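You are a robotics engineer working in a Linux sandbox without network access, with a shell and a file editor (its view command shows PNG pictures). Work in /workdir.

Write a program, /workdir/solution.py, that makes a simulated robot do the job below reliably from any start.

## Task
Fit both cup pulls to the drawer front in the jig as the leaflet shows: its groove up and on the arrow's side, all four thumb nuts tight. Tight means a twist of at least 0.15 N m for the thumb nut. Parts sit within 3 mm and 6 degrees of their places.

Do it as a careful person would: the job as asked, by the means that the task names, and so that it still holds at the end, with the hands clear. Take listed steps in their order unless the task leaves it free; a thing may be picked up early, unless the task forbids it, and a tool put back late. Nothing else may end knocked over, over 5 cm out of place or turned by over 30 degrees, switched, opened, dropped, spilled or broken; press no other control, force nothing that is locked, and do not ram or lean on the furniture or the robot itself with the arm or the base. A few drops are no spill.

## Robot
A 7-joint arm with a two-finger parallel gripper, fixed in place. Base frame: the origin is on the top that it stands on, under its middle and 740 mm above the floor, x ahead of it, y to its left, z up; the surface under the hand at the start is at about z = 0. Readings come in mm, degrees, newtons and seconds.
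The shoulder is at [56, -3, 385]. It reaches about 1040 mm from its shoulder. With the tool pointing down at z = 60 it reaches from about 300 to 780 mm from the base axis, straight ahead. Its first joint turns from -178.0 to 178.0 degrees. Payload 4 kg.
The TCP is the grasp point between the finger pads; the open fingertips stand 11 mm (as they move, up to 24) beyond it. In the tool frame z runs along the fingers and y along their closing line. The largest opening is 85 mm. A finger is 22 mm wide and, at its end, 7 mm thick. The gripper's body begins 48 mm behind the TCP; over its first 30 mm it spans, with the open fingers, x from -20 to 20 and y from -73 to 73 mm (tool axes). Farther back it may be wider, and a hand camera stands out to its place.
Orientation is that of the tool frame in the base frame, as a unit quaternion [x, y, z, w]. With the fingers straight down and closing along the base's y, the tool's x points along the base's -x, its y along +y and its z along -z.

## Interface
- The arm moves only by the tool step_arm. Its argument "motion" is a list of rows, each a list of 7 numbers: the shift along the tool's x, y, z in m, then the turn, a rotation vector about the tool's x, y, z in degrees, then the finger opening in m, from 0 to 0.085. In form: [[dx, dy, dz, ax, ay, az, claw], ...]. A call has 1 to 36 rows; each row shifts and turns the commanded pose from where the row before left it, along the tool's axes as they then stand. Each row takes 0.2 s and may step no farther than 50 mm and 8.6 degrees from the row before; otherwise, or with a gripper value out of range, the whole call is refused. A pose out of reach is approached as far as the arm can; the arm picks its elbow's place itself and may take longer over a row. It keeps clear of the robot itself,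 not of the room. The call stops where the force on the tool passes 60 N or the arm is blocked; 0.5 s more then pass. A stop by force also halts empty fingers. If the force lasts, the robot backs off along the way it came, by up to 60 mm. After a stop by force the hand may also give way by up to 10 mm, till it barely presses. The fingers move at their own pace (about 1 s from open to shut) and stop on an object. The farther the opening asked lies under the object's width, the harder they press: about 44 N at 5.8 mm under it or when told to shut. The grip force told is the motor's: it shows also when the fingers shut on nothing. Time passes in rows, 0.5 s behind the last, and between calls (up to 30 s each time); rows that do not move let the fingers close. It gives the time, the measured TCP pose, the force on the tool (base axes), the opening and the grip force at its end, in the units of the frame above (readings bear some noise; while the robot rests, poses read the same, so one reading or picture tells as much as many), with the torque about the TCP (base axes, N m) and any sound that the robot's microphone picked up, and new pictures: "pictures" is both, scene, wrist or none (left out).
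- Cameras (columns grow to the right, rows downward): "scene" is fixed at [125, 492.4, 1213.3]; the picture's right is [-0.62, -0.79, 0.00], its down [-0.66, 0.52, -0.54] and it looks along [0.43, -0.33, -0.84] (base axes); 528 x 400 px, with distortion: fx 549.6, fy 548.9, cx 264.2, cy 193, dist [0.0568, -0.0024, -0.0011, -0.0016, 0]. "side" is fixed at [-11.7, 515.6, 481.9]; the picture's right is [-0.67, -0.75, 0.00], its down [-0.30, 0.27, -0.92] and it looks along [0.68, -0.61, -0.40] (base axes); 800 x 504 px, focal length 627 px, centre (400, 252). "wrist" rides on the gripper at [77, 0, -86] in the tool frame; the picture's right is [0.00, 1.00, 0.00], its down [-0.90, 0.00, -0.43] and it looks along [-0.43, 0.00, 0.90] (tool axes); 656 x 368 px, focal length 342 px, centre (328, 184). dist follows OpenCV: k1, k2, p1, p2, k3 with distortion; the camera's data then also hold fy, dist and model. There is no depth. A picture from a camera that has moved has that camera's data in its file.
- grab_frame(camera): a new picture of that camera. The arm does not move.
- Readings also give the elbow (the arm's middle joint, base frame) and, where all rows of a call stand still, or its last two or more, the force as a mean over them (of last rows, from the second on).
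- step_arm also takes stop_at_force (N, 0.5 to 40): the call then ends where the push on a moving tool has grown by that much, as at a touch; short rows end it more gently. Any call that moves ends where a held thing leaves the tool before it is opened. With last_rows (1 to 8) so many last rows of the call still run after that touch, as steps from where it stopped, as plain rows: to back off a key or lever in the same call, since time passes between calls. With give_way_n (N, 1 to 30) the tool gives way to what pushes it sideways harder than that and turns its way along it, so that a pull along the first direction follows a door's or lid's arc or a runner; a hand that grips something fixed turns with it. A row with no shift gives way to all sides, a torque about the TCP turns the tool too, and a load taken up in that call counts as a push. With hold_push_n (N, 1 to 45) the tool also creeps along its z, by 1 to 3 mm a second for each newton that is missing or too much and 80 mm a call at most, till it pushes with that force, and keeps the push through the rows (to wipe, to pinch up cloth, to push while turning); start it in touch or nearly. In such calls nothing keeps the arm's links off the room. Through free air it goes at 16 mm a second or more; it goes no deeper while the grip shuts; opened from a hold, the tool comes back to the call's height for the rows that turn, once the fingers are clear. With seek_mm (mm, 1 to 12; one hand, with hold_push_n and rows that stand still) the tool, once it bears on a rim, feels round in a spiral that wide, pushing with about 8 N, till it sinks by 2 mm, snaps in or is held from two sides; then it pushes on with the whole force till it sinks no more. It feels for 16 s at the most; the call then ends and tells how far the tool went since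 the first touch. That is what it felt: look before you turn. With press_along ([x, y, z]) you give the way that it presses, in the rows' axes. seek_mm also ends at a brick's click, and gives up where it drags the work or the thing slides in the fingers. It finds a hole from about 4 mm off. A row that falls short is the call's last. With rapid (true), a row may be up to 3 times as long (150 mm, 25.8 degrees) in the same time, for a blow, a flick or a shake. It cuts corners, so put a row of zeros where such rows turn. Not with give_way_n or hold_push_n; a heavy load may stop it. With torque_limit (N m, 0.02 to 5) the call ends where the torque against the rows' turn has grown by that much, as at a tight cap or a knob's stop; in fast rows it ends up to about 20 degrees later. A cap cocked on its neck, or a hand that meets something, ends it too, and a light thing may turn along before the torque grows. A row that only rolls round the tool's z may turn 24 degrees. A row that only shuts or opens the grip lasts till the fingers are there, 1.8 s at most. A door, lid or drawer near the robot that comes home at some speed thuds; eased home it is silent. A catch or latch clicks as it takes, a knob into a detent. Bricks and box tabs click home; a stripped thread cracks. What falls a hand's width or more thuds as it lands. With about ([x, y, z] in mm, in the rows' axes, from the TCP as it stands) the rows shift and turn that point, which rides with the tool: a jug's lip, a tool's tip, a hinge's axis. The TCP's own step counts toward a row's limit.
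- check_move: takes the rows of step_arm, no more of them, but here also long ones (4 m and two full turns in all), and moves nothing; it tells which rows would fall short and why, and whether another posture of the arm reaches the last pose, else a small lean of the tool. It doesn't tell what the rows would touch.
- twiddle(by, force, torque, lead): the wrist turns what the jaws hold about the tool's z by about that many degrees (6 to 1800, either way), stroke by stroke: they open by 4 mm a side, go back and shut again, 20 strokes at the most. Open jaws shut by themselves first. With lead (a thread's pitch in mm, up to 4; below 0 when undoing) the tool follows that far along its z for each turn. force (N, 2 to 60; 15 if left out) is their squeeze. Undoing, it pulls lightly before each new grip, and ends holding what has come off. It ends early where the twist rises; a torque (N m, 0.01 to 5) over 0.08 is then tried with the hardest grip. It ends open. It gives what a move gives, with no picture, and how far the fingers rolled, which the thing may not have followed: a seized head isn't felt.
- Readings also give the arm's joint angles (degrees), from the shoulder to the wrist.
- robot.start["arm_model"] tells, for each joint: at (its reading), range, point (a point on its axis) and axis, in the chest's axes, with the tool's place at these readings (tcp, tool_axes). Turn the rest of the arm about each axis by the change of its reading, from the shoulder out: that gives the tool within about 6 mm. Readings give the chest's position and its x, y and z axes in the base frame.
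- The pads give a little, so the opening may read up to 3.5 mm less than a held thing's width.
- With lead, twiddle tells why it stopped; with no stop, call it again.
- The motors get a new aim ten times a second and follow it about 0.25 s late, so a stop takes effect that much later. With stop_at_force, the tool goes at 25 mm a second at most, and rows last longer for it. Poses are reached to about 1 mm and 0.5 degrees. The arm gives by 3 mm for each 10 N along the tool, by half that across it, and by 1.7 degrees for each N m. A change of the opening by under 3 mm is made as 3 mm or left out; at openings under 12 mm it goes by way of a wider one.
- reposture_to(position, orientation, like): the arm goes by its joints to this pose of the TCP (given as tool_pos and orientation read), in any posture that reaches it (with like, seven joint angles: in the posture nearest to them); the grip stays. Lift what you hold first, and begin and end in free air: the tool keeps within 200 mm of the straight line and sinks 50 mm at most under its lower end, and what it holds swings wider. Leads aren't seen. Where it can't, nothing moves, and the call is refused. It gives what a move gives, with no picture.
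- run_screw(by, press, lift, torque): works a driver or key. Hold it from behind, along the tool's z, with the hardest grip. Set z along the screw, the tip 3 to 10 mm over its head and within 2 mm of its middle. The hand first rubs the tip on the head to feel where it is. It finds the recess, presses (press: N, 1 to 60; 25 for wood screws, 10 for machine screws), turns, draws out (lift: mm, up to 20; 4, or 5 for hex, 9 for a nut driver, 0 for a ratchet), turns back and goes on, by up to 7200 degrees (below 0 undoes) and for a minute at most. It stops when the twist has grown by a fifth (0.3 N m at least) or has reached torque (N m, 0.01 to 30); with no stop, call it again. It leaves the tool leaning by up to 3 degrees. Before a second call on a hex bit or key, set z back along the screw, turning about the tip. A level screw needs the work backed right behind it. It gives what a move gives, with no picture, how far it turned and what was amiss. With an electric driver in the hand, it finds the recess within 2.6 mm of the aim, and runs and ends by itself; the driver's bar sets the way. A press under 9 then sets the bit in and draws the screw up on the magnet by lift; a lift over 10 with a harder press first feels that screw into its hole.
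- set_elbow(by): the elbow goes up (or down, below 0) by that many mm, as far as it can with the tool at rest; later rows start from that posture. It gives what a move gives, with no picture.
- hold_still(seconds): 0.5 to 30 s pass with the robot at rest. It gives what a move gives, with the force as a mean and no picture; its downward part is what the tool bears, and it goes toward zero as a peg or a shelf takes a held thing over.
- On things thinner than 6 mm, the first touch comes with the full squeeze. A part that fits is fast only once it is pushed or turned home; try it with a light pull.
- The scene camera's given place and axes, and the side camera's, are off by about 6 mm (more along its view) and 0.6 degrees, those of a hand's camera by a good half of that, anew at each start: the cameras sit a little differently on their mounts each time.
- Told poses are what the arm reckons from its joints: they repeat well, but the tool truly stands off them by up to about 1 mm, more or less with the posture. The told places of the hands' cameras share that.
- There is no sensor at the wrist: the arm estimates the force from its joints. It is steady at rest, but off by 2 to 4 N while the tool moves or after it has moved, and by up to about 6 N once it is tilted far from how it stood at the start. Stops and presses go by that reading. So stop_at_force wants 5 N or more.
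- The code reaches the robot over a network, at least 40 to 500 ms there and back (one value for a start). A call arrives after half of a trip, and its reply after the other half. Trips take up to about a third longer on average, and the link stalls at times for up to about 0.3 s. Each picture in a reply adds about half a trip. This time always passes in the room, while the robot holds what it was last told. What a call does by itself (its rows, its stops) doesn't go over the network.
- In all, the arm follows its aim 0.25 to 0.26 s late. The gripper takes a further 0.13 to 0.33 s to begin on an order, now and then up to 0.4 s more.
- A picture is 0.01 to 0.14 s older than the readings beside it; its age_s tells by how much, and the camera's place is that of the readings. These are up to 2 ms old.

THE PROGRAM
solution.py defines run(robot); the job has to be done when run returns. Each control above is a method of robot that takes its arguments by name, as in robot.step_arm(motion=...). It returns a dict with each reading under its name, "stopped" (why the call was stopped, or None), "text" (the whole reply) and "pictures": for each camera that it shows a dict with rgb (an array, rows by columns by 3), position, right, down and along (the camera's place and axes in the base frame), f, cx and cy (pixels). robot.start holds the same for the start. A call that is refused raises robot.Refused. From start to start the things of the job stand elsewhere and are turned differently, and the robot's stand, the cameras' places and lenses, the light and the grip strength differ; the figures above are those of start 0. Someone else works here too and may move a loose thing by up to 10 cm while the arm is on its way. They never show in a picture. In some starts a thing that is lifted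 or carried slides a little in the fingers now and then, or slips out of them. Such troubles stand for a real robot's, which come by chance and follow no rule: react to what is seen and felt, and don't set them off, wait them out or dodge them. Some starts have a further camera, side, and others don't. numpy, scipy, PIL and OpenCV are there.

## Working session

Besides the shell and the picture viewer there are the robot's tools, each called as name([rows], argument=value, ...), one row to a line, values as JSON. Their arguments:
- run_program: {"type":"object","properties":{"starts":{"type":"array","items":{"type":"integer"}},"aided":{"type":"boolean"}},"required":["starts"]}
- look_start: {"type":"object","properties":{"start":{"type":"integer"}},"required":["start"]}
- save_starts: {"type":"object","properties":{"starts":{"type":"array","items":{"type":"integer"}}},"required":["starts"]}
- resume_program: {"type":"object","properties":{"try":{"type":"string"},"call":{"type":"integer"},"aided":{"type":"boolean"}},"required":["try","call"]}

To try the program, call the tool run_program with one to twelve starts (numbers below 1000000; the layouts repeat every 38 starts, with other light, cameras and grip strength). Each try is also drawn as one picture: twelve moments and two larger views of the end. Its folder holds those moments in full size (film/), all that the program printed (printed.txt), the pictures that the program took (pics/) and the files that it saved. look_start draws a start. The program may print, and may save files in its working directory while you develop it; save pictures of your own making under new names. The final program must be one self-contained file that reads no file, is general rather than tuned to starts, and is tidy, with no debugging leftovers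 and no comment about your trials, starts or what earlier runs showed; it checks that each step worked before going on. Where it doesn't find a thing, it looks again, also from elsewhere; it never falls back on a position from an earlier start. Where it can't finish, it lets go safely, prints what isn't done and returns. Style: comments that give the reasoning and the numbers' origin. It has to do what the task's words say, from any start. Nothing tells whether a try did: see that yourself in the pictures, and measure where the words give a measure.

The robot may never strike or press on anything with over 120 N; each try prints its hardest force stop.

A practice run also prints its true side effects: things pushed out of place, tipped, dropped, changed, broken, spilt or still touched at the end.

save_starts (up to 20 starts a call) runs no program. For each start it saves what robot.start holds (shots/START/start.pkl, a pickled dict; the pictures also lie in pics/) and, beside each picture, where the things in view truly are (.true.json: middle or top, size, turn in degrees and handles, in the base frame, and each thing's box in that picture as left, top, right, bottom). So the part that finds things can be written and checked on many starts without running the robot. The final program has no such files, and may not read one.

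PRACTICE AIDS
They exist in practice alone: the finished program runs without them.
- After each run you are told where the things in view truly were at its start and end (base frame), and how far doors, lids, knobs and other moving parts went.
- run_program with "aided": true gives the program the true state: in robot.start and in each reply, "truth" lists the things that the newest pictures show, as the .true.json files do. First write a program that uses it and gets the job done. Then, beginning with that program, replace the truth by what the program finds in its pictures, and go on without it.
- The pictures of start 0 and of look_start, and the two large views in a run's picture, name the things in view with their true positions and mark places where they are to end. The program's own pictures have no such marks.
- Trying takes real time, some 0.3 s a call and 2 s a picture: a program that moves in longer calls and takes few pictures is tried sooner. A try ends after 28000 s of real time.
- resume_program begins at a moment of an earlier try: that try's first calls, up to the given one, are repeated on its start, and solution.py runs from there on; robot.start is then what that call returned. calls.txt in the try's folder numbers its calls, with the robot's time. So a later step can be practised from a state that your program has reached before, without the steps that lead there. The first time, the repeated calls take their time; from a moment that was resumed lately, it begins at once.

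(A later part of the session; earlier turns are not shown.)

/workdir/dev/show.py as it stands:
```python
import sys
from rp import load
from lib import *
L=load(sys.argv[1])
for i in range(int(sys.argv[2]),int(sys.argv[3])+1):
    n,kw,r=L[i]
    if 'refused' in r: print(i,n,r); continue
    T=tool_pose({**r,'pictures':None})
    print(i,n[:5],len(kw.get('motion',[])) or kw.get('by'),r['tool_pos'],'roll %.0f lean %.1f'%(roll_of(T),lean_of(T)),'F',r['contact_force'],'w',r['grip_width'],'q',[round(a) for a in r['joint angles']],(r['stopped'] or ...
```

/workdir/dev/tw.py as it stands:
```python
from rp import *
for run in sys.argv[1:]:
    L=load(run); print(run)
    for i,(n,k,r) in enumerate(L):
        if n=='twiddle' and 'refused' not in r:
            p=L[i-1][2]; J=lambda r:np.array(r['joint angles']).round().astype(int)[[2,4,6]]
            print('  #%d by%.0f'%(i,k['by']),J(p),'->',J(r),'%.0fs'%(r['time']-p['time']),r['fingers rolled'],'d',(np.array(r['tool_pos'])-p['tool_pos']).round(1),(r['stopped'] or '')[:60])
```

run_program(starts=[45,54,70,73,71,39,82,83,84,85,86,87])

```text
start 45: the program ran to its end; ended at 1579 s after 297 calls; force stops 0; side effects: none; picture: runs/038_start45/film.png
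truly, at the start (base frame, mm): drawer front middle [600.0, -143.0, 27.0], turned -180.0 degrees; copper cup pull middle [865.0, -90.0, 41.0], turned -180.0 degrees; copper cup pull middle [865.0, 25.0, 41.0], turned -180.0 degrees; thick washer middle [365.0, -110.0, 19.0], turned -180.0 degrees; thick washer middle [305.0, -110.0, 19.0], turned -180.0 degrees; thick washer middle [365.0, -55.0, 19.0], turned -180.0 degrees; thick washer middle [305.0, -55.0, 19.0], turned -180.0 degrees; thumb nut middle [365.0, 15.0, 16.0], turned 180.0 degrees; thumb nut middle [305.0, 15.0, 16.0], turned 180.0 degrees; thumb nut middle [365.0, 75.0, 16.0], turned 180.0 degrees; thumb nut middle [305.0, 75.0, 16.0], turned 180.0 degrees; pull jig middle [600.0, -40.0, 32.0], turned -180.0 degrees
truly, at the end (base frame, mm): drawer front middle [600.0, -40.0, 63.0], turned -180.0 degrees; copper cup pull middle [675.0, -40.0, 57.0], turned 179.0 degrees; copper cup pull middle [525.0, -39.0, 57.0], turned 180.0 degrees; thick washer middle [643.0, -46.0, 72.0], turned -173.0 degrees; thick washer middle [494.0, -45.0, 72.0], turned 179.0 degrees; thick washer middle [707.0, -46.0, 72.0], turned 180.0 degrees; thick washer middle [557.0, -46.0, 72.0], turned 179.0 degrees; thumb nut middle [557.0, -46.0, 80.0], turned 169.0 degrees; thumb nut middle [493.0, -45.0, 80.0], turned 165.0 degrees; thumb nut middle [706.0, -46.0, 80.0], turned 149.0 degrees; thumb nut middle [642.0, -46.0, 80.0], turned 144.0 degrees; pull jig middle [600.0, -40.0, 32.0], turned 180.0 degrees; drawer project board middle [600.0, -20.0, 19.0], turned 180.0 degrees
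Setback: the thumb nut isn't seen where it was.
Done.

start 54: the program ran to its end; ended at 1465 s after 289 calls; force stops 0; side effects: none; picture: runs/038_start54/film.png
truly, at the start (base frame, mm): drawer front middle [600.0, -143.0, 27.0], turned -180.0 degrees; copper cup pull middle [865.0, -90.0, 41.0], turned -180.0 degrees; copper cup pull middle [865.0, 25.0, 41.0], turned -180.0 degrees; thick washer middle [365.0, -110.0, 19.0], turned -180.0 degrees; thick washer middle [305.0, -110.0, 19.0], turned -180.0 degrees; thick washer middle [365.0, -55.0, 19.0], turned -180.0 degrees; thick washer middle [305.0, -55.0, 19.0], turned -180.0 degrees; thumb nut middle [365.0, 15.0, 16.0], turned 180.0 degrees; thumb nut middle [305.0, 15.0, 16.0], turned 180.0 degrees; thumb nut middle [346.0, 57.0, 16.0], turned -85.0 degrees; thumb nut middle [305.0, 75.0, 16.0], turned 180.0 degrees; drawer leaflet middle [519.0, -368.0, 133.0], turned 179.0 degrees
truly, at the end (base frame, mm): drawer front middle [600.0, -41.0, 63.0], turned 180.0 degrees; copper cup pull middle [675.0, -40.0, 57.0], turned 180.0 degrees; copper cup pull middle [524.0, -40.0, 57.0], turned 179.0 degrees; thick washer middle [643.0, -47.0, 72.0], turned 165.0 degrees; thick washer middle [493.0, -46.0, 72.0], turned 170.0 degrees; thick washer middle [707.0, -46.0, 72.0], turned 170.0 degrees; thick washer middle [557.0, -46.0, 72.0], turned 165.0 degrees; thumb nut middle [706.0, -47.0, 80.0], turned 149.0 degrees; thumb nut middle [556.0, -46.0, 80.0], turned 147.0 degrees; thumb nut middle [642.0, -46.0, 80.0], turned -125.0 degrees; thumb nut middle [492.0, -45.0, 80.0], turned 133.0 degrees; pull jig middle [600.0, -40.0, 32.0], turned 180.0 degrees; drawer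 project board middle [600.0, -20.0, 19.0], turned 180.0 degrees
Done.

start 70: the program ran to its end; ended at 1467 s after 297 calls; force stops 0; side effects: none; picture: runs/038_start70/film.png
truly, at the start (base frame, mm): drawer front middle [600.0, -143.0, 27.0], turned -180.0 degrees; copper cup pull middle [865.0, -90.0, 41.0], turned -180.0 degrees; copper cup pull middle [865.0, 25.0, 41.0], turned -180.0 degrees; thick washer middle [365.0, -110.0, 19.0], turned -180.0 degrees; thick washer middle [305.0, -110.0, 19.0], turned -180.0 degrees; thick washer middle [365.0, -55.0, 19.0], turned -180.0 degrees; thick washer middle [305.0, -55.0, 19.0], turned -180.0 degrees; thumb nut middle [365.0, 15.0, 16.0], turned 180.0 degrees; thumb nut middle [305.0, 15.0, 16.0], turned 180.0 degrees; thumb nut middle [353.0, 65.0, 16.0], turned 100.0 degrees; thumb nut middle [305.0, 75.0, 16.0], turned 180.0 degrees; pull jig middle [600.0, -40.0, 32.0], turned -180.0 degrees; drawer project board middle [600.0, -20.0, 19.0], turned -180.0 degrees; drawer leaflet middle [589.0, -365.0, 133.0], turned -180.0 degrees
truly, at the end (base frame, mm): drawer front middle [601.0, -41.0, 63.0], turned 180.0 degrees; copper cup pull middle [675.0, -40.0, 57.0], turned 179.0 degrees; copper cup pull middle [525.0, -40.0, 57.0], turned 179.0 degrees; thick washer middle [643.0, -46.0, 72.0], turned -179.0 degrees; thick washer middle [494.0, -46.0, 72.0], turned 179.0 degrees; thick washer middle [707.0, -47.0, 72.0], turned -172.0 degrees; thick washer middle [557.0, -46.0, 72.0], turned 178.0 degrees; thumb nut middle [706.0, -47.0, 80.0], turned 150.0 degrees; thumb nut middle [557.0, -46.0, 80.0], turned 158.0 degrees; thumb nut middle [642.0, -46.0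, 80.0], turned 64.0 degrees; thumb nut middle [493.0, -45.0, 80.0], turned 144.0 degrees; pull jig middle [600.0, -40.0, 32.0], turned 180.0 degrees; drawer project board middle [600.0, -20.0, 19.0], turned 180.0 degrees
Done.

start 73: the program ran to its end; ended at 1682 s after 377 calls; force stops 0; side effects: none; picture: runs/038_start73/film.png
truly, at the start (base frame, mm): drawer front middle [600.0, -93.0, 27.0], turned -180.0 degrees; copper cup pull middle [865.0, -40.0, 41.0], turned -180.0 degrees; copper cup pull middle [865.0, 75.0, 41.0], turned -180.0 degrees; thick washer middle [365.0, -60.0, 19.0], turned -180.0 degrees; thick washer middle [305.0, -60.0, 19.0], turned -180.0 degrees; thick washer middle [365.0, -5.0, 19.0], turned -180.0 degrees; thick washer middle [305.0, -5.0, 19.0], turned -180.0 degrees; thumb nut middle [376.0, 83.0, 16.0], turned -32.0 degrees; thumb nut middle [305.0, 65.0, 16.0], turned 180.0 degrees; thumb nut middle [359.0, 144.0, 16.0], turned -112.0 degrees; thumb nut middle [305.0, 125.0, 16.0], turned 180.0 degrees; pull jig middle [600.0, 10.0, 32.0], turned -180.0 degrees; drawer project board middle [600.0, 30.0, 19.0], turned -180.0 degrees
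truly, at the end (base frame, mm): drawer front middle [600.0, 10.0, 63.0], turned -180.0 degrees; copper cup pull middle [674.0, 10.0, 57.0], turned 180.0 degrees; copper cup pull middle [524.0, 10.0, 57.0], turned 179.0 degrees; thick washer middle [642.0, 4.0, 72.0], turned -179.0 degrees; thick washer middle [493.0, 4.0, 72.0], turned 180.0 degrees; thick washer middle [706.0, 4.0, 72.0], turned 174.0 degrees; thick washer middle [556.0, 4.0, 72.0], turned -179.0 degrees; thumb nut middle [706.0, 4.0, 80.0], turned -67.0 degrees; thumb nut middle [556.0, 4.0, 80.0], turned 145.0 degrees; thumb nut middle [642.0, 4.0, 80.0], turned -162.0 degrees; thumb nut middle [492.0, 5.0, 80.0], turned 128.0 degrees; pull jig middle [600.0, 10.0, 32.0], turned 180.0 degrees; drawer project board middle [600.0, 30.0, 19.0], turned 180.0 degrees
Setback: the drawer front at +0 mm along the jig doesn't go in.
Done.

start 71: the program ran to its end; ended at 1495 s after 296 calls; force stops 0; side effects: none; picture: runs/038_start71/film.png
truly, at the start (base frame, mm): drawer front middle [600.0, -143.0, 27.0], turned -180.0 degrees; copper cup pull middle [865.0, -90.0, 41.0], turned -180.0 degrees; copper cup pull middle [865.0, 25.0, 41.0], turned -180.0 degrees; thick washer middle [365.0, -110.0, 19.0], turned -180.0 degrees; thick washer middle [305.0, -110.0, 19.0], turned -180.0 degrees; thick washer middle [365.0, -55.0, 19.0], turned -180.0 degrees; thick washer middle [305.0, -55.0, 19.0], turned -180.0 degrees; thumb nut middle [365.0, 15.0, 16.0], turned 180.0 degrees; thumb nut middle [305.0, 15.0, 16.0], turned 180.0 degrees; thumb nut middle [365.0, 75.0, 16.0], turned 180.0 degrees; thumb nut middle [321.0, 93.0, 16.0], turned -119.0 degrees
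truly, at the end (base frame, mm): drawer front middle [601.0, -40.0, 63.0], turned 179.0 degrees; copper cup pull middle [675.0, -40.0, 57.0], turned 179.0 degrees; copper cup pull middle [525.0, -39.0, 57.0], turned 180.0 degrees; thick washer middle [643.0, -46.0, 72.0], turned -152.0 degrees; thick washer middle [493.0, -45.0, 72.0], turned 179.0 degrees; thick washer middle [707.0, -47.0, 72.0], turned 178.0 degrees; thick washer middle [558.0, -45.0, 72.0], turned 179.0 degrees; thumb nut middle [707.0, -47.0, 80.0], turned 157.0 degrees; thumb nut middle [643.0, -46.0, 80.0], turned 146.0 degrees; thumb nut middle [557.0, -45.0, 80.0], turned 142.0 degrees; thumb nut middle [493.0, -45.0, 80.0], turned -158.0 degrees; pull jig middle [600.0, -40.0, 32.0], turned 180.0 degrees; drawer project board middle [600.0, -20.0, 19.0], turned 180.0 degrees
Setback: the thumb nut isn't seen where it was.
Done.

start 39: the program ran to its end; ended at 1570 s after 306 calls; force stops 0; side effects: none; picture: runs/038_start39/film.png
truly, at the start (base frame, mm): drawer front middle [650.0, -93.0, 27.0], turned -180.0 degrees; copper cup pull middle [915.0, -40.0, 41.0], turned -180.0 degrees; copper cup pull middle [915.0, 75.0, 41.0], turned -180.0 degrees; thick washer middle [415.0, -60.0, 19.0], turned -180.0 degrees; thick washer middle [355.0, -60.0, 19.0], turned -180.0 degrees; thick washer middle [415.0, -5.0, 19.0], turned -180.0 degrees; thick washer middle [355.0, -5.0, 19.0], turned -180.0 degrees; thumb nut middle [415.0, 65.0, 16.0], turned 180.0 degrees; thumb nut middle [355.0, 65.0, 16.0], turned 180.0 degrees; thumb nut middle [398.0, 141.0, 16.0], turned -94.0 degrees; thumb nut middle [355.0, 125.0, 16.0], turned 180.0 degrees;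 pull jig middle [650.0, 10.0, 32.0], turned -180.0 degrees; drawer project board middle [650.0, 30.0, 19.0], turned -180.0 degrees; drawer leaflet middle [688.0, -314.0, 133.0], turned 178.0 degrees
truly, at the end (base frame, mm): drawer front middle [651.0, 10.0, 63.0], turned 180.0 degrees; copper cup pull middle [725.0, 9.0, 57.0], turned 180.0 degrees; copper cup pull middle [575.0, 10.0, 57.0], turned 179.0 degrees; thick washer middle [693.0, 4.0, 72.0], turned 174.0 degrees; thick washer middle [543.0, 4.0, 72.0], turned 180.0 degrees; thick washer middle [757.0, 4.0, 72.0], turned 177.0 degrees; thick washer middle [607.0, 4.0, 72.0], turned 146.0 degrees; thumb nut middle [543.0, 5.0, 80.0], turned 141.0 degrees; thumb nut middle [693.0, 4.0, 80.0], turned 141.0 degrees; thumb nut middle [757.0, 3.0, 80.0], turned -129.0 degrees; thumb nut middle [607.0, 4.0, 80.0], turned 120.0 degrees; pull jig middle [650.0, 10.0, 32.0], turned 180.0 degrees; drawer project board middle [650.0, 30.0, 19.0], turned 180.0 degrees
Done.

start 82: the program ran to its end; ended at 1699 s after 397 calls; force stops 0; side effects: none; picture: runs/038_start82/film.png
truly, at the start (base frame, mm): drawer front middle [600.0, -43.0, 27.0], turned -180.0 degrees; copper cup pull middle [865.0, 10.0, 41.0], turned -180.0 degrees; copper cup pull middle [865.0, 125.0, 41.0], turned -180.0 degrees; thick washer middle [365.0, -10.0, 19.0], turned -180.0 degrees; thick washer middle [305.0, -10.0, 19.0], turned -180.0 degrees; thick washer middle [365.0, 45.0, 19.0], turned -180.0 degrees; thick washer middle [305.0, 45.0, 19.0], turned -180.0 degrees; thumb nut middle [365.0, 115.0, 16.0], turned 180.0 degrees; thumb nut middle [305.0, 115.0, 16.0], turned 180.0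 degrees; thumb nut middle [357.0, 167.0, 16.0], turned -13.0 degrees; thumb nut middle [305.0, 175.0, 16.0], turned 180.0 degrees; drawer leaflet middle [662.0, -225.0, 133.0], turned -177.0 degrees; pull jig middle [600.0, 60.0, 32.0], turned -180.0 degrees; drawer project board middle [600.0, 80.0, 19.0], turned -180.0 degrees
truly, at the end (base frame, mm): drawer front middle [600.0, 59.0, 63.0], turned -180.0 degrees; copper cup pull middle [674.0, 60.0, 57.0], turned 180.0 degrees; copper cup pull middle [524.0, 60.0, 57.0], turned -180.0 degrees; thick washer middle [642.0, 54.0, 72.0], turned 180.0 degrees; thick washer middle [493.0, 53.0, 72.0], turned -159.0 degrees; thick washer middle [706.0, 54.0, 72.0], turned 174.0 degrees; thick washer middle [557.0, 53.0, 72.0], turned 155.0 degrees; thumb nut middle [706.0, 54.0, 80.0], turned 134.0 degrees; thumb nut middle [556.0, 54.0, 80.0], turned 122.0 degrees; thumb nut middle [642.0, 54.0, 80.0], turned -75.0 degrees; thumb nut middle [492.0, 54.0, 80.0], turned 114.0 degrees; pull jig middle [600.0, 60.0, 32.0], turned 180.0 degrees; drawer project board middle [600.0, 80.0, 19.0], turned 180.0 degrees
Setback: the drawer front at +0 mm along the jig doesn't go in.
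Setback: a move fell short (stopped in row 4: the held thing left the tool; the commanded pose is now the measured one).
Setback: a move fell short (stopped in row 1: the held thing left the tool; the commanded pose is now the measured one).
Done.

start 83: the program ran to its end; ended at 1468 s after 291 calls; force stops 0; side effects: none; picture: runs/038_start83/film.png
truly, at the start (base frame, mm): drawer front middle [600.0, -143.0, 27.0], turned -180.0 degrees; copper cup pull middle [865.0, -90.0, 41.0], turned -180.0 degrees; copper cup pull middle [865.0, 25.0, 41.0], turned -180.0 degrees; thick washer middle [365.0, -110.0, 19.0], turned -180.0 degrees; thick washer middle [305.0, -110.0, 19.0], turned -180.0 degrees; thick washer middle [365.0, -55.0, 19.0], turned -180.0 degrees; thick washer middle [305.0, -55.0, 19.0], turned -180.0 degrees; thumb nut middle [365.0, 15.0, 16.0], turned 180.0 degrees; thumb nut middle [305.0, 15.0, 16.0], turned 180.0 degrees; thumb nut middle [365.0, 75.0, 16.0], turned 180.0 degrees; thumb nut middle [305.0, 75.0, 16.0], turned 180.0 degrees; drawer leaflet middle [569.0, -350.0, 133.0], turned -175.0 degrees
truly, at the end (base frame, mm): drawer front middle [600.0, -40.0, 63.0], turned -180.0 degrees; copper cup pull middle [674.0, -40.0, 57.0], turned 180.0 degrees; copper cup pull middle [525.0, -39.0, 57.0], turned 180.0 degrees; thick washer middle [643.0, -46.0, 72.0], turned 180.0 degrees; thick washer middle [493.0, -46.0, 72.0], turned -170.0 degrees; thick washer middle [707.0, -46.0, 72.0], turned 175.0 degrees; thick washer middle [557.0, -46.0, 72.0], turned -179.0 degrees; thumb nut middle [706.0, -46.0, 80.0], turned 162.0 degrees; thumb nut middle [557.0, -46.0, 80.0], turned 158.0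 degrees; thumb nut middle [642.0, -46.0, 80.0], turned 145.0 degrees; thumb nut middle [493.0, -45.0, 80.0], turned 132.0 degrees; pull jig middle [600.0, -40.0, 32.0], turned 180.0 degrees; drawer project board middle [600.0, -20.0, 19.0], turned 180.0 degrees
Done.

start 84: the program ran to its end; ended at 513 s after 127 calls; force stops 0; side effects: none; picture: runs/038_start84/film.png
truly, at the start (base frame, mm): drawer front middle [650.0, -193.0, 27.0], turned -180.0 degrees; copper cup pull middle [915.0, -140.0, 41.0], turned -180.0 degrees; copper cup pull middle [915.0, -25.0, 41.0], turned -180.0 degrees; thick washer middle [415.0, -160.0, 19.0], turned -180.0 degrees; thick washer middle [355.0, -160.0, 19.0], turned -180.0 degrees; thick washer middle [415.0, -105.0, 19.0], turned -180.0 degrees; thick washer middle [355.0, -105.0, 19.0], turned -180.0 degrees; thumb nut middle [415.0, -35.0, 16.0], turned 180.0 degrees; thumb nut middle [355.0, -35.0, 16.0], turned 180.0 degrees; thumb nut middle [415.0, 25.0, 16.0], turned 180.0 degrees; thumb nut middle [355.0, 25.0, 16.0], turned 180.0 degrees; drawer leaflet middle [634.0, -380.0, 133.0], turned -171.0 degrees
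truly, at the end (base frame, mm): drawer front middle [650.0, -193.0, 27.0], turned -180.0 degrees; copper cup pull middle [726.0, -90.0, 57.0], turned 180.0 degrees; copper cup pull middle [870.0, -90.0, 30.0], turned 165.0 degrees; thick washer middle [415.0, -160.0, 19.0], turned 180.0 degrees; thick washer middle [355.0, -160.0, 19.0], turned 180.0 degrees; thick washer middle [415.0, -105.0, 19.0], turned 180.0 degrees; thick washer middle [355.0, -105.0, 19.0], turned 180.0 degrees; thumb nut middle [415.0, -35.0, 16.0], turned 180.0 degrees; thumb nut middle [355.0, -35.0, 16.0], turned 180.0 degrees; thumb nut middle [415.0, 25.0, 16.0], turned 180.0 degrees; thumb nut middle [355.0, 25.0, 16.0], turned 180.0 degrees
Setback: a move fell short (stopped in row 6: the held thing left the tool; the commanded pose is now the measured one).
Setback: the pull isn't seen where it was.
Setback: no loose pull can be found and taken.
Setback: no loose pull can be found and taken.
Setback: no loose pull can be found and taken.
Setback: no loose pull can be found and taken.
Stopped: 6 tries have failed.
Not done: 1 x pull to fit, 1 x drawer front to fit, 4 x washer to fit, 4 x thumb nut to fit, 4 x thumb nut to tighten.

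start 85: the program ran to its end; ended at 1484 s after 290 calls; force stops 0; side effects: none; picture: runs/038_start85/film.png
truly, at the start (base frame, mm): drawer front middle [650.0, -193.0, 27.0], turned -180.0 degrees; copper cup pull middle [915.0, -140.0, 41.0], turned -180.0 degrees; copper cup pull middle [915.0, -25.0, 41.0], turned -180.0 degrees; thick washer middle [415.0, -160.0, 19.0], turned -180.0 degrees; thick washer middle [355.0, -160.0, 19.0], turned -180.0 degrees; thick washer middle [415.0, -105.0, 19.0], turned -180.0 degrees; thick washer middle [355.0, -105.0, 19.0], turned -180.0 degrees; thumb nut middle [421.0, -21.0, 16.0], turned 13.0 degrees; thumb nut middle [355.0, -35.0, 16.0], turned 180.0 degrees; thumb nut middle [425.0, 31.0, 16.0], turned -87.0 degrees; thumb nut middle [374.0, 30.0, 16.0], turned -53.0 degrees
truly, at the end (base frame, mm): drawer front middle [650.0, -91.0, 63.0], turned -179.0 degrees; copper cup pull middle [724.0, -90.0, 57.0], turned -180.0 degrees; copper cup pull middle [575.0, -91.0, 57.0], turned 180.0 degrees; thick washer middle [693.0, -96.0, 72.0], turned -179.0 degrees; thick washer middle [543.0, -97.0, 72.0], turned 153.0 degrees; thick washer middle [757.0, -95.0, 72.0], turned -179.0 degrees; thick washer middle [607.0, -97.0, 72.0], turned 179.0 degrees; thumb nut middle [607.0, -97.0, 80.0], turned -14.0 degrees; thumb nut middle [543.0, -97.0, 80.0], turned 156.0 degrees; thumb nut middle [756.0, -96.0, 80.0], turned -117.0 degrees; thumb nut middle [692.0, -96.0, 80.0], turned -83.0 degrees; pull jig middle [650.0, -90.0, 32.0], turned 180.0 degrees; drawer project board middle [650.0, -70.0, 19.0], turned 180.0 degrees
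Done.

start 86: the program ran to its end; ended at 1631 s after 289 calls; force stops 0; side effects: none; picture: runs/038_start86/film.png
truly, at the start (base frame, mm): drawer front middle [600.0, -193.0, 27.0], turned -180.0 degrees; copper cup pull middle [865.0, -140.0, 41.0], turned -180.0 degrees; copper cup pull middle [865.0, -25.0, 41.0], turned -180.0 degrees; thick washer middle [365.0, -160.0, 19.0], turned -180.0 degrees; thick washer middle [305.0, -160.0, 19.0], turned -180.0 degrees; thick washer middle [365.0, -105.0, 19.0], turned -180.0 degrees; thick washer middle [305.0, -105.0, 19.0], turned -180.0 degrees; thumb nut middle [382.0, -18.0, 16.0], turned 133.0 degrees; thumb nut middle [305.0, -35.0, 16.0], turned 180.0 degrees; thumb nut middle [365.0, 25.0, 16.0], turned 180.0 degrees; thumb nut middle [305.0, 25.0, 16.0], turned 180.0 degrees; pull jig middle [600.0, -90.0, 32.0], turned -180.0 degrees; drawer project board middle [600.0, -70.0, 19.0], turned -180.0 degrees
truly, at the end (base frame, mm): drawer front middle [601.0, -91.0, 63.0], turned -180.0 degrees; copper cup pull middle [675.0, -90.0, 57.0], turned 180.0 degrees; copper cup pull middle [525.0, -90.0, 57.0], turned 180.0 degrees; thick washer middle [643.0, -96.0, 72.0], turned 174.0 degrees; thick washer middle [493.0, -96.0, 72.0], turned 167.0 degrees; thick washer middle [707.0, -96.0, 72.0], turned 170.0 degrees; thick washer middle [557.0, -97.0, 72.0], turned 165.0 degrees; thumb nut middle [707.0, -96.0, 80.0], turned 97.0 degrees; thumb nut middle [557.0, -97.0, 80.0], turned 146.0 degrees; thumb nut middle [643.0, -96.0, 80.0], turned 131.0 degrees; thumb nut middle [493.0, -96.0, 80.0], turned 132.0 degrees; pull jig middle [600.0, -90.0, 32.0], turned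 180.0 degrees; drawer project board middle [600.0, -70.0, 19.0], turned 180.0 degrees
Done.

start 87: the program ran to its end; ended at 1487 s after 298 calls; force stops 0; side effects: none; picture: runs/038_start87/film.png
truly, at the start (base frame, mm): drawer front middle [650.0, -193.0, 27.0], turned -180.0 degrees; copper cup pull middle [915.0, -140.0, 41.0], turned -180.0 degrees; copper cup pull middle [915.0, -25.0, 41.0], turned -180.0 degrees; thick washer middle [415.0, -160.0, 19.0], turned -180.0 degrees; thick washer middle [355.0, -160.0, 19.0], turned -180.0 degrees; thick washer middle [415.0, -105.0, 19.0], turned -180.0 degrees; thick washer middle [355.0, -105.0, 19.0], turned -180.0 degrees; thumb nut middle [428.0, -44.0, 16.0], turned -107.0 degrees; thumb nut middle [355.0, -35.0, 16.0], turned 180.0 degrees; thumb nut middle [415.0, 25.0, 16.0], turned 180.0 degrees; thumb nut middle [367.0, 29.0, 16.0], turned -78.0 degrees; drawer leaflet middle [695.0, -416.0, 133.0], turned -163.0 degrees
truly, at the end (base frame, mm): drawer front middle [651.0, -91.0, 63.0], turned 180.0 degrees; copper cup pull middle [725.0, -91.0, 57.0], turned 179.0 degrees; copper cup pull middle [575.0, -90.0, 57.0], turned 179.0 degrees; thick washer middle [693.0, -97.0, 72.0], turned 163.0 degrees; thick washer middle [544.0, -96.0, 72.0], turned -174.0 degrees; thick washer middle [757.0, -97.0, 72.0], turned 167.0 degrees; thick washer middle [608.0, -97.0, 72.0], turned 174.0 degrees; thumb nut middle [543.0, -96.0, 80.0], turned -139.0 degrees; thumb nut middle [693.0, -96.0, 80.0], turned 148.0 degrees; thumb nut middle [757.0, -97.0, 80.0], turned 146.0 degrees; thumb nut middle [607.0, -96.0, 80.0], turned -123.0 degrees; pull jig middle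 [650.0, -90.0, 32.0], turned 180.0 degrees; drawer project board middle [650.0, -70.0, 19.0], turned 180.0 degrees
Done.
```

```bash
cd /workdir; cut -c1-130 runs/038_start84/trace.txt | head -50; for s in 73 82; do echo == $s; sed -n '1,/measure washer/p' runs/038_start$s/trace.txt | grep -v 'took\|survey' | cut -c1-100; done; cd dev; python tw.py 038_start45 | cut -c1-120
```

```text
#9 jig (650.4 -89.5 -0.1|-0.0 0.0 -0.0) mount (-3.3 -1.3 5.6|-0.2 0.1 -0.0)
#13 survey [2, 2, 4, 4] 2
#15 measure pull (915.5 -139.6 38.2|0.1 -0.5 0.9) 
#19  took lean 30 roll -10 w 41.9 cost 0
#23  seat (-0.0 -0.1 -0.3|-0.0 0.0 -0.0)
#26  rub True
#27  in (-0.1 0.0 -0.2|0.2 -0.1 -0.0)
#32 measure pull (725.4 -89.6 54.3|-0.0 0.2 -1.5) 
#32  sits True (-0.1 -0.0 -0.1|0.0 0.2 -1.5)
#34 measure pull (915.4 -24.7 38.6|0.0 0.2 0.7) 
#38  took lean 25 roll -2 w 41.5 cost 0
#40 SETBACK a move fell short (stopped in row 6: the held thing left the tool
#43 jig (650.4 -89.5 -0.1|-0.0 0.0 -0.0)
#47 measure pull None hint (803.1 -83.3 37.9|0.0 0.0 0.0)
#49 measure pull (871.7 -87.8 28.2|-14.9 1.7 52.2) 
#49  plan ('park', '(-110.0 112.0 31.5|0.0 0.0 48.0)')
#50 SETBACK the pull isn't seen where it was
#53 jig (650.4 -89.5 -0.1|-0.0 0.0 -0.0)
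#55 measure pull (871.0 -87.4 26.8|-14.7 1.3 51.5) 
#55  plan None
#69 SETBACK no loose pull can be found and taken
#71 jig (650.4 -89.5 -0.1|-0.0 0.0 -0.0)
#73 measure pull (870.6 -87.4 25.7|-14.8 0.6 50.7) 
#73  plan None
#77 measure pull (871.3 -87.5 26.2|-14.6 1.6 51.2) 
#77  plan None
#89 SETBACK no loose pull can be found and taken
#91 jig (650.4 -89.5 -0.1|-0.0 0.0 -0.0)
#93 measure pull (871.2 -87.5 25.9|-14.7 1.1 50.4) 
#93  plan None
#107 SETBACK no loose pull can be found and taken
#109 jig (650.4 -89.5 -0.1|-0.0 0.0 -0.0)
#111 measure pull (871.1 -87.4 26.3|-14.6 1.5 51.2) 
#111  plan None
#125 SETBACK no loose pull can be found and taken
#125 SETBACK 6 tries have failed
== 73
#9 jig (600.4 8.5 0.4|0.1 0.0 -0.0) mount (-2.8 -0.7 4.1|-0.3 -0.2 -0.0)
#15 measure pull (865.4 -41.5 39.3|0.4 -0.3 -0.8) 
#21  SLID (-1.9 0.0 3.4|-0.2 0.3 -0.1)
#23  seat (-0.0 0.5 -0.4|-0.0 0.0 -0.0)
#30  rub True
#31  in (-1.2 0.7 0.4|-0.1 0.4 -0.0)
#36 measure pull (675.1 8.6 54.9|0.1 0.1 1.3) 
#36  sits True (-0.3 -0.1 0.0|-0.0 0.1 1.3)
#38 measure pull (865.5 73.4 39.8|0.4 -0.6 -0.4) 
#46  seat (0.2 0.8 0.1|-0.0 -0.0 -0.0)
#50  in (0.2 0.3 0.5|0.1 -0.0 -0.0)
#55 measure pull (525.5 8.3 54.8|0.2 -0.2 0.5) 
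#55  sits True (0.2 -0.0 -0.1|0.1 -0.2 0.5)
#57 measure front (599.9 -94.5 35.7|0.1 -0.0 -0.2) 
#64  seat (-0.3 0.1 -0.0|0.0 -0.0 0.0)
#80  rub False
#84  seat (-0.3 0.1 -0.0|0.0 -0.0 0.0)
#99  rub False
#103  seat (-0.3 0.1 -0.0|0.0 -0.0 0.0)
#120  rub False
#121 SETBACK the drawer front at +0 mm along the jig doesn't go in
#130 jig (600.4 8.5 0.4|0.1 0.0 -0.0)
#132 measure pull (674.8 8.9 55.0|0.1 0.2 1.4) 
#132  sits True (-0.5 0.2 0.1|-0.0 0.2 1.4)
#134 measure pull (524.7 9.2 54.7|0.1 -0.1 1.2) 
#134  sits True (-0.7 0.8 -0.2|-0.1 -0.1 1.2)
#136 measure front (600.2 120.6 25.2|0.2 -0.1 -0.3) 
#143  seat (-0.9 0.7 -0.0|-0.2 -0.0 0.0)
#146  in (0.1 0.9 0.2|-0.4 -0.1 -0.1)
#151 measure front (600.8 9.0 71.4|-0.3 -0.1 -0.3) 
#151  sits True (0.4 0.5 0.5|-0.4 -0.1 -0.3)
#153 measure washer (364.8 -5.7 20.1|-0.0 -0.3 0.3) 
== 82
#9 jig (600.1 60.4 0.3|0.2 -0.0 -0.0) mount (-0.7 0.7 -5.5|-0.5 0.1 -0.0)
#15 measure pull (865.3 10.6 38.5|0.3 0.2 0.2) 
#21  SLID (0.1 -0.0 1.2|0.2 -0.6 0.2)
#23  seat (-0.3 -0.1 -0.5|-0.0 0.0 -0.0)
#28  in (-0.1 0.1 0.8|0.1 -0.2 0.2)
#33 measure pull (675.4 60.5 54.5|0.5 0.4 0.9) 
#33  sits True (0.3 -0.1 -0.3|0.3 0.4 0.9)
#35 measure pull (865.0 125.5 38.5|0.4 -0.0 0.0) 
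#43  seat (-0.0 0.4 -0.2|-0.1 -0.0 -0.0)
#47  in (0.3 0.0 -0.3|-0.1 -0.1 -0.1)
#52 measure pull (525.3 60.5 54.5|-0.1 0.4 0.6) 
#52  sits True (0.3 0.3 -0.3|-0.3 0.4 0.6)
#54 measure front (600.0 -42.6 35.3|0.2 -0.0 0.0) 
#61  seat (0.3 0.2 -0.0|-0.1 0.0 0.0)
#78  rub False
#82  seat (0.3 0.2 -0.0|-0.1 0.0 0.0)
#96  rub False
#100  seat (0.3 0.2 -0.0|-0.1 0.0 0.0)
#114  rub False
#115 SETBACK the drawer front at +0 mm along the jig doesn't go in
#124 jig (600.1 60.4 0.3|0.2 -0.0 -0.0)
#126 measure pull (674.7 60.3 54.6|0.0 -0.2 0.5) 
#126  sits True (-0.4 -0.3 -0.2|-0.2 -0.2 0.5)
#128 measure pull (524.7 59.9 54.7|-0.0 -0.2 0.9) 
#128  sits True (-0.3 -0.3 -0.0|-0.2 -0.2 0.9)
#130 measure front (599.8 172.2 24.8|0.3 -0.1 -0.3) 
#137  seat (-0.4 -0.3 0.0|-0.1 0.0 0.0)
#141  in (0.3 -0.5 0.2|-0.1 0.0 0.1)
#146 measure front (601.0 59.9 70.9|0.3 -0.0 -0.3) 
#146  sits True (1.0 -0.4 0.1|0.1 -0.0 -0.3)
#148 measure washer (365.0 45.2 20.5|-0.0 -0.4 0.4) 
038_start45
  #163 by900 [ 4 -4 77] -> [ 26 -26 -91] 65s 900.0 d [ 0.5  1.2 -0.1] 
  #166 by900 [-13  13  68] -> [ 22 -24 -92] 64s 900.0 d [ 0.2  0.  -1.8] 
  #169 by900 [-15  16  67] -> [ 16 -17 -63] 33s 366.0 d [ 0.9 -1.3  0.2] the twist at the wrist rose to the torque asked
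  #195 by900 [-19  21  60] -> [ 25 -27 -86] 65s 900.0 d [-0.9  0.5 -1.3] 
  #198 by900 [-18  20  62] -> [ 25 -27 -87] 65s 900.0 d [ 0.3  0.1 -0.8] 
  #201 by900 [-18  20  62] -> [ 19 -22 -64] 33s 386.0 d [ 0.3  0.4 -0.1] the twist at the wrist rose to the torque asked
  #225 by900 [-19  23  56] -> [ 27 -33 -78] 65s 900.0 d [ 0.5  0.9 -0.9] 
  #228 by900 [-18  22  57] -> [ 27 -32 -78] 67s 900.0 d [-0.4 -0.4 -0.7] 
  #231 by900 [-18  22  57] -> [ 22 -27 -59] 33s 370.0 d [0.2 1.  0.4] the twist at the wrist rose to the torque asked fo
  #257 by900 [-18  25  53] -> [ 27 -38 -71] 65s 900.0 d [-0.4  0.2 -2.2] 
  #260 by900 [-16  24  54] -> [ 28 -36 -73] 65s 900.0 d [ 0.2 -0.2 -1. ] 
  #263 by900 [-16  24  54] -> [ 16 -22 -35] 33s 355.0 d [0.2 0.5 0.3] the twist at the wrist rose to the torque asked fo
  #270 by720 [-18  19  65] -> [-12  12  39] 14s 22.0 d [0.9 0.3 0.1] the twist at the wrist rose to the torque asked for
  #277 by720 [-18  21  61] -> [-17  19  57] 13s 2.0 d [-0.5 -0.5  0.1] the twist at the wrist rose to the torque asked f
  #284 by883 [-18  23  56] -> [-16  20  50] 12s 2.0 d [0.3 0.3 0.3] the twist at the wrist rose to the torque asked for
  #291 by753 [-17  26  52] -> [-14  22  44] 13s 2.0 d [ 0.4  0.2 -0.1] the twist at the wrist rose to the torque asked f
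```

View /workdir/runs/038_start84/film.png

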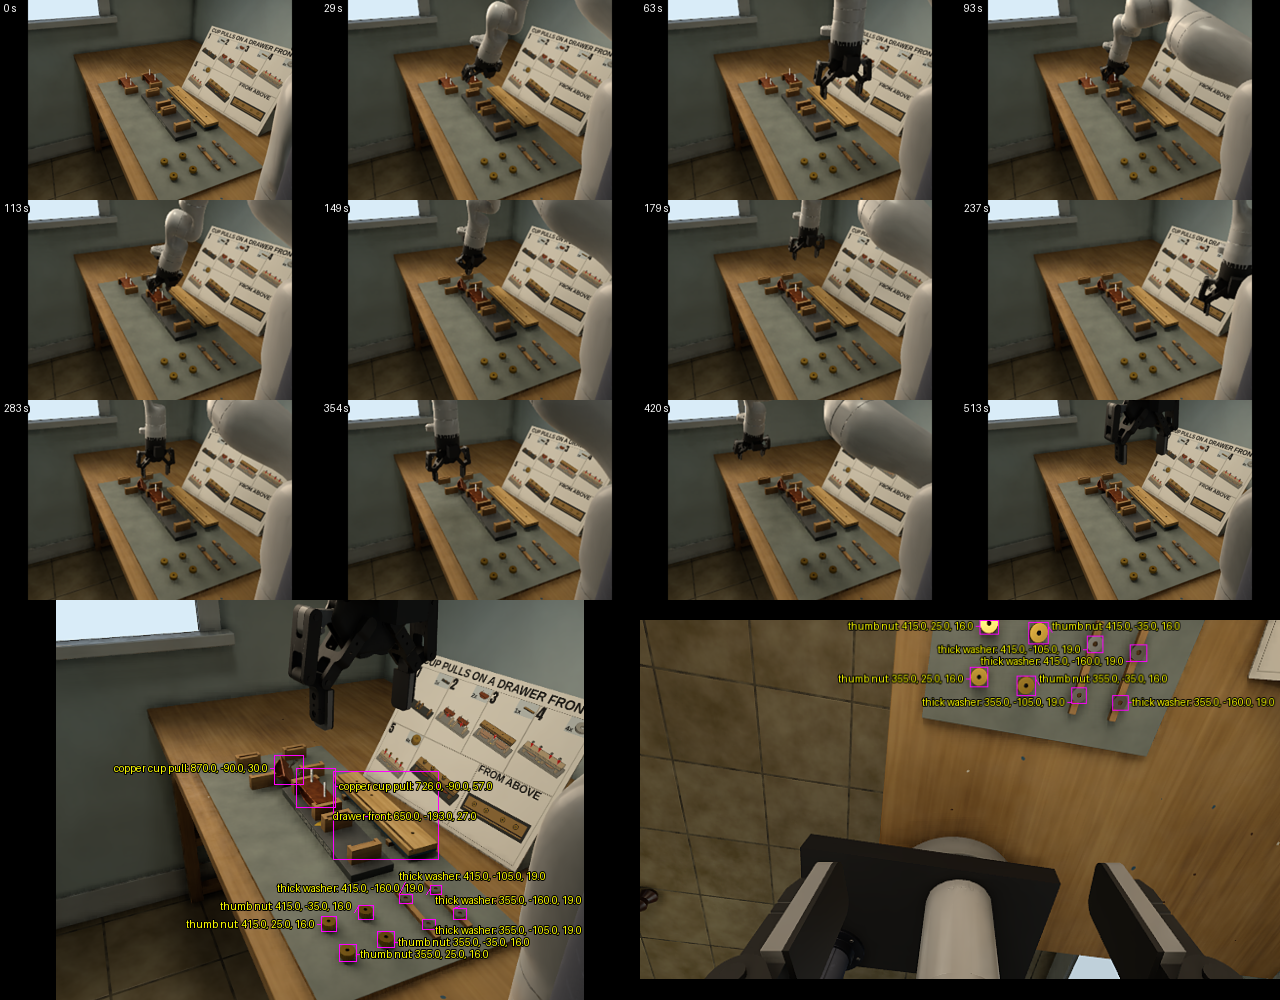

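```bash
cd /workdir/dev; python show.py 038_start73 59 81 | cut -c1-125;  python show.py 038_start82 60 70 | cut -c1-125; cat mv.py | head -30; cat mc3.py
```

```text
59 step_ 8 [599.9, -94.9, 39.4] roll -10 lean 0.1 F [2.5, -1.8, -0.1] w 73.9 q [-2, 60, 14, 85, -20, 38, 25] 
60 step_ 2 [600.1, -94.4, 39.9] roll -10 lean 0.2 F [2.2, -2.5, 0.6] w 58.0 q [-2, 59, 14, 85, -20, 38, 25] 
61 step_ 4 [600.3, -94.7, 52.2] roll -10 lean 0.1 F [-0.1, -1.7, -2.0] w 58.0 q [-2, 58, 14, 85, -19, 39, 25] 
62 step_ 2 [600.4, -94.4, 88.7] roll -10 lean 0.1 F [0.4, -0.6, 0.2] w 58.0 q [-2, 54, 15, 85, -18, 43, 24] 
63 step_ 10 [600.4, -51.9, 131.5] roll -6 lean 0.1 F [0.6, -2.7, -0.3] w 58.0 q [4, 50, 16, 86, -17, 47, 19] 
64 step_ 8 [599.8, 8.3, 132.0] roll 1 lean 0.1 F [0.3, -2.6, -3.1] w 58.0 q [11, 49, 18, 86, -19, 47, 14] 
65 step_ 3 [599.9, 8.4, 111.1] roll 1 lean 0.3 F [1.0, -1.3, -0.2] w 58.0 q [11, 52, 18, 87, -19, 45, 14] 
66 step_ 3 [599.7, 8.5, 110.6] roll 1 lean 0.3 F [0.4, -1.9, 0.1] w 58.0 q [11, 51, 17, 87, -20, 44, 15] 
67 step_ 3 [599.6, 8.4, 110.3] roll 1 lean 0.2 F [1.3, -2.2, -0.4] w 58.0 q [11, 51, 17, 87, -20, 44, 14] 
68 step_ 20 [599.9, 8.3, 81.5] roll 1 lean 0.3 F [0.4, -2.6, 1.5] w 58.0 q [10, 54, 16, 87, -20, 41, 15] stopped in row 17: t
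69 step_ 5 [600.3, 9.8, 81.5] roll 1 lean 0.1 F [-2.1, -2.2, 7.1] w 58.0 q [10, 54, 16, 87, -20, 41, 15] 
70 step_ 4 [600.4, 9.8, 81.5] roll 1 lean 0.1 F [-2.6, -3.9, 7.5] w 58.0 q [10, 54, 16, 87, -20, 42, 15] 
71 step_ 5 [600.4, 10.0, 81.5] roll 1 lean 0.3 F [1.2, -4.5, 6.0] w 58.0 q [10, 54, 16, 87, -20, 41, 14] 
72 step_ 6 [599.3, 9.2, 81.4] roll 1 lean 0.1 F [1.5, -1.8, 5.3] w 58.0 q [10, 54, 16, 87, -20, 41, 15] 
73 step_ 6 [600.4, 8.6, 81.4] roll 1 lean 0.2 F [-0.7, -1.3, 4.9] w 58.0 q [10, 54, 16, 87, -20, 42, 15] 
74 step_ 6 [601.2, 9.4, 81.4] roll 1 lean 0.3 F [-1.9, -3.4, 6.1] w 58.0 q [10, 55, 16, 86, -20, 42, 14] 
75 step_ 7 [600.1, 9.3, 81.4] roll 1 lean 0.2 F [1.3, -4.4, 5.6] w 58.0 q [10, 54, 16, 87, -20, 41, 14] 
76 step_ 8 [599.0, 8.1, 81.2] roll 1 lean 0.2 F [3.2, -2.3, 3.0] w 58.0 q [10, 54, 16, 87, -20, 41, 14] 
77 step_ 8 [600.8, 7.6, 81.2] roll 1 lean 0.2 F [1.0, 2.1, 6.4] w 58.0 q [10, 54, 16, 87, -20, 42, 14] 
78 step_ 8 [601.3, 9.2, 81.1] roll 1 lean 0.4 F [-4.2, -1.0, 6.3] w 58.0 q [10, 55, 16, 86, -20, 42, 14] 
79 step_ 9 [600.0, 9.8, 80.9] roll 1 lean 0.3 F [-1.2, -4.2, 5.1] w 58.0 q [10, 55, 16, 87, -20, 42, 14] 
80 step_ 10 [598.8, 7.9, 80.9] roll 1 lean 0.3 F [6.7, -1.6, 3.7] w 58.0 q [10, 54, 16, 87, -19, 41, 14] 
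81 step_ 4 [598.7, 7.8, 89.5] roll 1 lean 0.4 F [4.6, 0.2, -3.2] w 58.0 q [10, 54, 16, 87, -19, 42, 14] 
60 step_ 10 [600.4, 0.7, 131.1] roll -0 lean 0.2 F [0.3, 0.4, -1.9] w 58.0 q [7, 49, 13, 86, -14, 47, 11] 
61 step_ 8 [600.5, 60.4, 131.1] roll 6 lean 0.3 F [-1.9, 0.1, -1.4] w 58.0 q [14, 50, 13, 85, -14, 47, 5] 
62 step_ 3 [600.1, 60.7, 110.1] roll 7 lean 0.3 F [-0.4, 0.8, 1.0] w 58.0 q [14, 51, 13, 86, -14, 44, 4] 
63 step_ 3 [601.1, 60.9, 110.3] roll 7 lean 0.3 F [-0.7, 0.0, -1.7] w 58.0 q [14, 52, 13, 86, -14, 45, 4] 
64 step_ 3 [599.6, 60.1, 110.3] roll 6 lean 0.2 F [-1.2, 0.7, -1.5] w 58.0 q [14, 51, 13, 86, -14, 44, 5] 
65 step_ 3 [600.3, 60.9, 109.1] roll 6 lean 0.2 F [-1.2, -0.2, -0.3] w 58.0 q [14, 52, 13, 86, -14, 44, 5] 
66 step_ 20 [601.2, 60.6, 81.7] roll 6 lean 0.3 F [-2.0, 0.3, 0.4] w 58.0 q [14, 54, 13, 86, -16, 41, 6] stopped in row 17: t
67 step_ 5 [600.7, 61.1, 81.6] roll 6 lean 0.3 F [-1.7, 1.1, 4.5] w 58.0 q [13, 54, 12, 86, -16, 41, 6] 
68 step_ 4 [599.9, 60.8, 81.8] roll 6 lean 0.0 F [-3.6, -1.5, 6.5] w 58.0 q [14, 54, 13, 86, -16, 41, 6] 
69 step_ 5 [599.8, 61.0, 81.7] roll 6 lean 0.1 F [-0.4, -1.5, 5.7] w 58.0 q [14, 54, 13, 86, -16, 41, 6] 
70 step_ 6 [599.4, 60.8, 81.7] roll 6 lean 0.1 F [-0.4, 0.6, 7.2] w 58.0 q [13, 54, 12, 86, -16, 41, 6] 
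"""python mv.py RUN kind x,y,z,yaw,pitch,roll i j k ... : overlay & fit shares"""
import gv
from lib import *
run,kn,p=sys.argv[1:4]; idx=list(map(int,sys.argv[4:])); kind=[k for k in KINDS if kn in k.name][0]
x,y,z,a,b,c=map(float,p.split(',')); P=flat(x,y,z,a)@turn(y=b)@turn(x=c)
V,jig,L=gv.get(run); ims=[]; vs=[]
half={'pull':95,'front':300}.get(kn,45)
def F(q): return '(%.1f %.1f %.1f|%.1f %.1f %.1f)' % (*q[:3, 3], *Rotation.from_matrix(q[:3, :3]).as_euler('ZYX', degrees=True))
for i in idx:
    if not L[i][2].get('pictures'): continue
    v=V(i); vs.append(v); q,share,count=fit_pose([v],kind.edges,P,(3,3,4,5,5,3),FAR[1:])
    print(i,F(q),'%.2f'%share,count,'colour',kind.has_colour(v,P),'found',[F(f) for f in kind.find(v,jig)])
    u,w=v.project(P[:3,3]).astype(int); ims.append(draw(v,[(P,kind.edges)],240/half,(max(u-half,0),max(w-half,0),u+half,w+half),1.2,mask=False))
for a,b in zip(vs,vs[1:]):
    q,share,count=fit_pose([a,b],kind.edges,P,(3,3,4,5,5,3),FAR[1:]); print('pair',F(q),'%.2f'%share,count)
tile(ims,min(len(ims),4),'a.png')
"""planner coverage on seen pull drops, jittered"""
from mc import *
P=[(92,-63,36.9,-6,5,43),(76,-59,34.8,1,1,62),(78,-61,44.9,-5,-1,18),(31,-67,33.4,-2,0,47),(80,-47,39,5,-5,81),(80,-59,32.3,-3,0,69),(77,-43,40.4,-5,8,78),(44,-79,38.6,0,-2,-168),(76,-59,36.6,-1,0,-8),(60,-59,32.3,-3,0,80),
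(254,-73,35.0,-16,24,16),(205,-102,27.1,-10,2,113),(256,36,34.2,-14,20,16),(165,-63,43.4,2,-3,14),(244,-94,34.0,-52,21,13),(173,-79,34.9,-50,4,-6),(177,34,31.4,-68,0,10),(249,35,41.5,-18,34,4),(181,14,38.1,-4,28,9),(189,-2,34.7,2,19,19),(91,70,26,-2,-1,-132),(60,66,26,-2,-1,-90),(60,58,27,0,0,113)]
rng=np.random.default_rng(0); tot=0
for k,(x,y,z,a,b,c) in enumerate(P):
    if sys.argv[1:] and str(k) not in sys.argv: continue
    out=[]; t=time.time()
    for n in range(6):
        jx,jy=rng.choice([600,650]),rng.choice([-90,-40,10,60]); stage=n%2
        if stage==0 and y>0 and x>150: stage=1
        jig,room=scene(jx,jy,stage)
        pose=jig@flat(x+(rng.uniform(-60,20) if k<10 else 0),y+rng.normal(0,.5),z+rng.normal(0,.5),a)@turn(y=b)@turn(x=c+rng.normal(0,1.5))
        w=room.plan(PULLS,pose,PLACES[stage].pose(jig)); tot+=w is not None
        out.append('----' if w is None else '%s%d'%('L' if w[3] else 'p',w[1].width))
    print((x,y,z,a,b,c),*out,'%.0fs'%((time.time()-t)/6),flush=True)
print(tot/len(P)/6,len(PULLS.grips))
```

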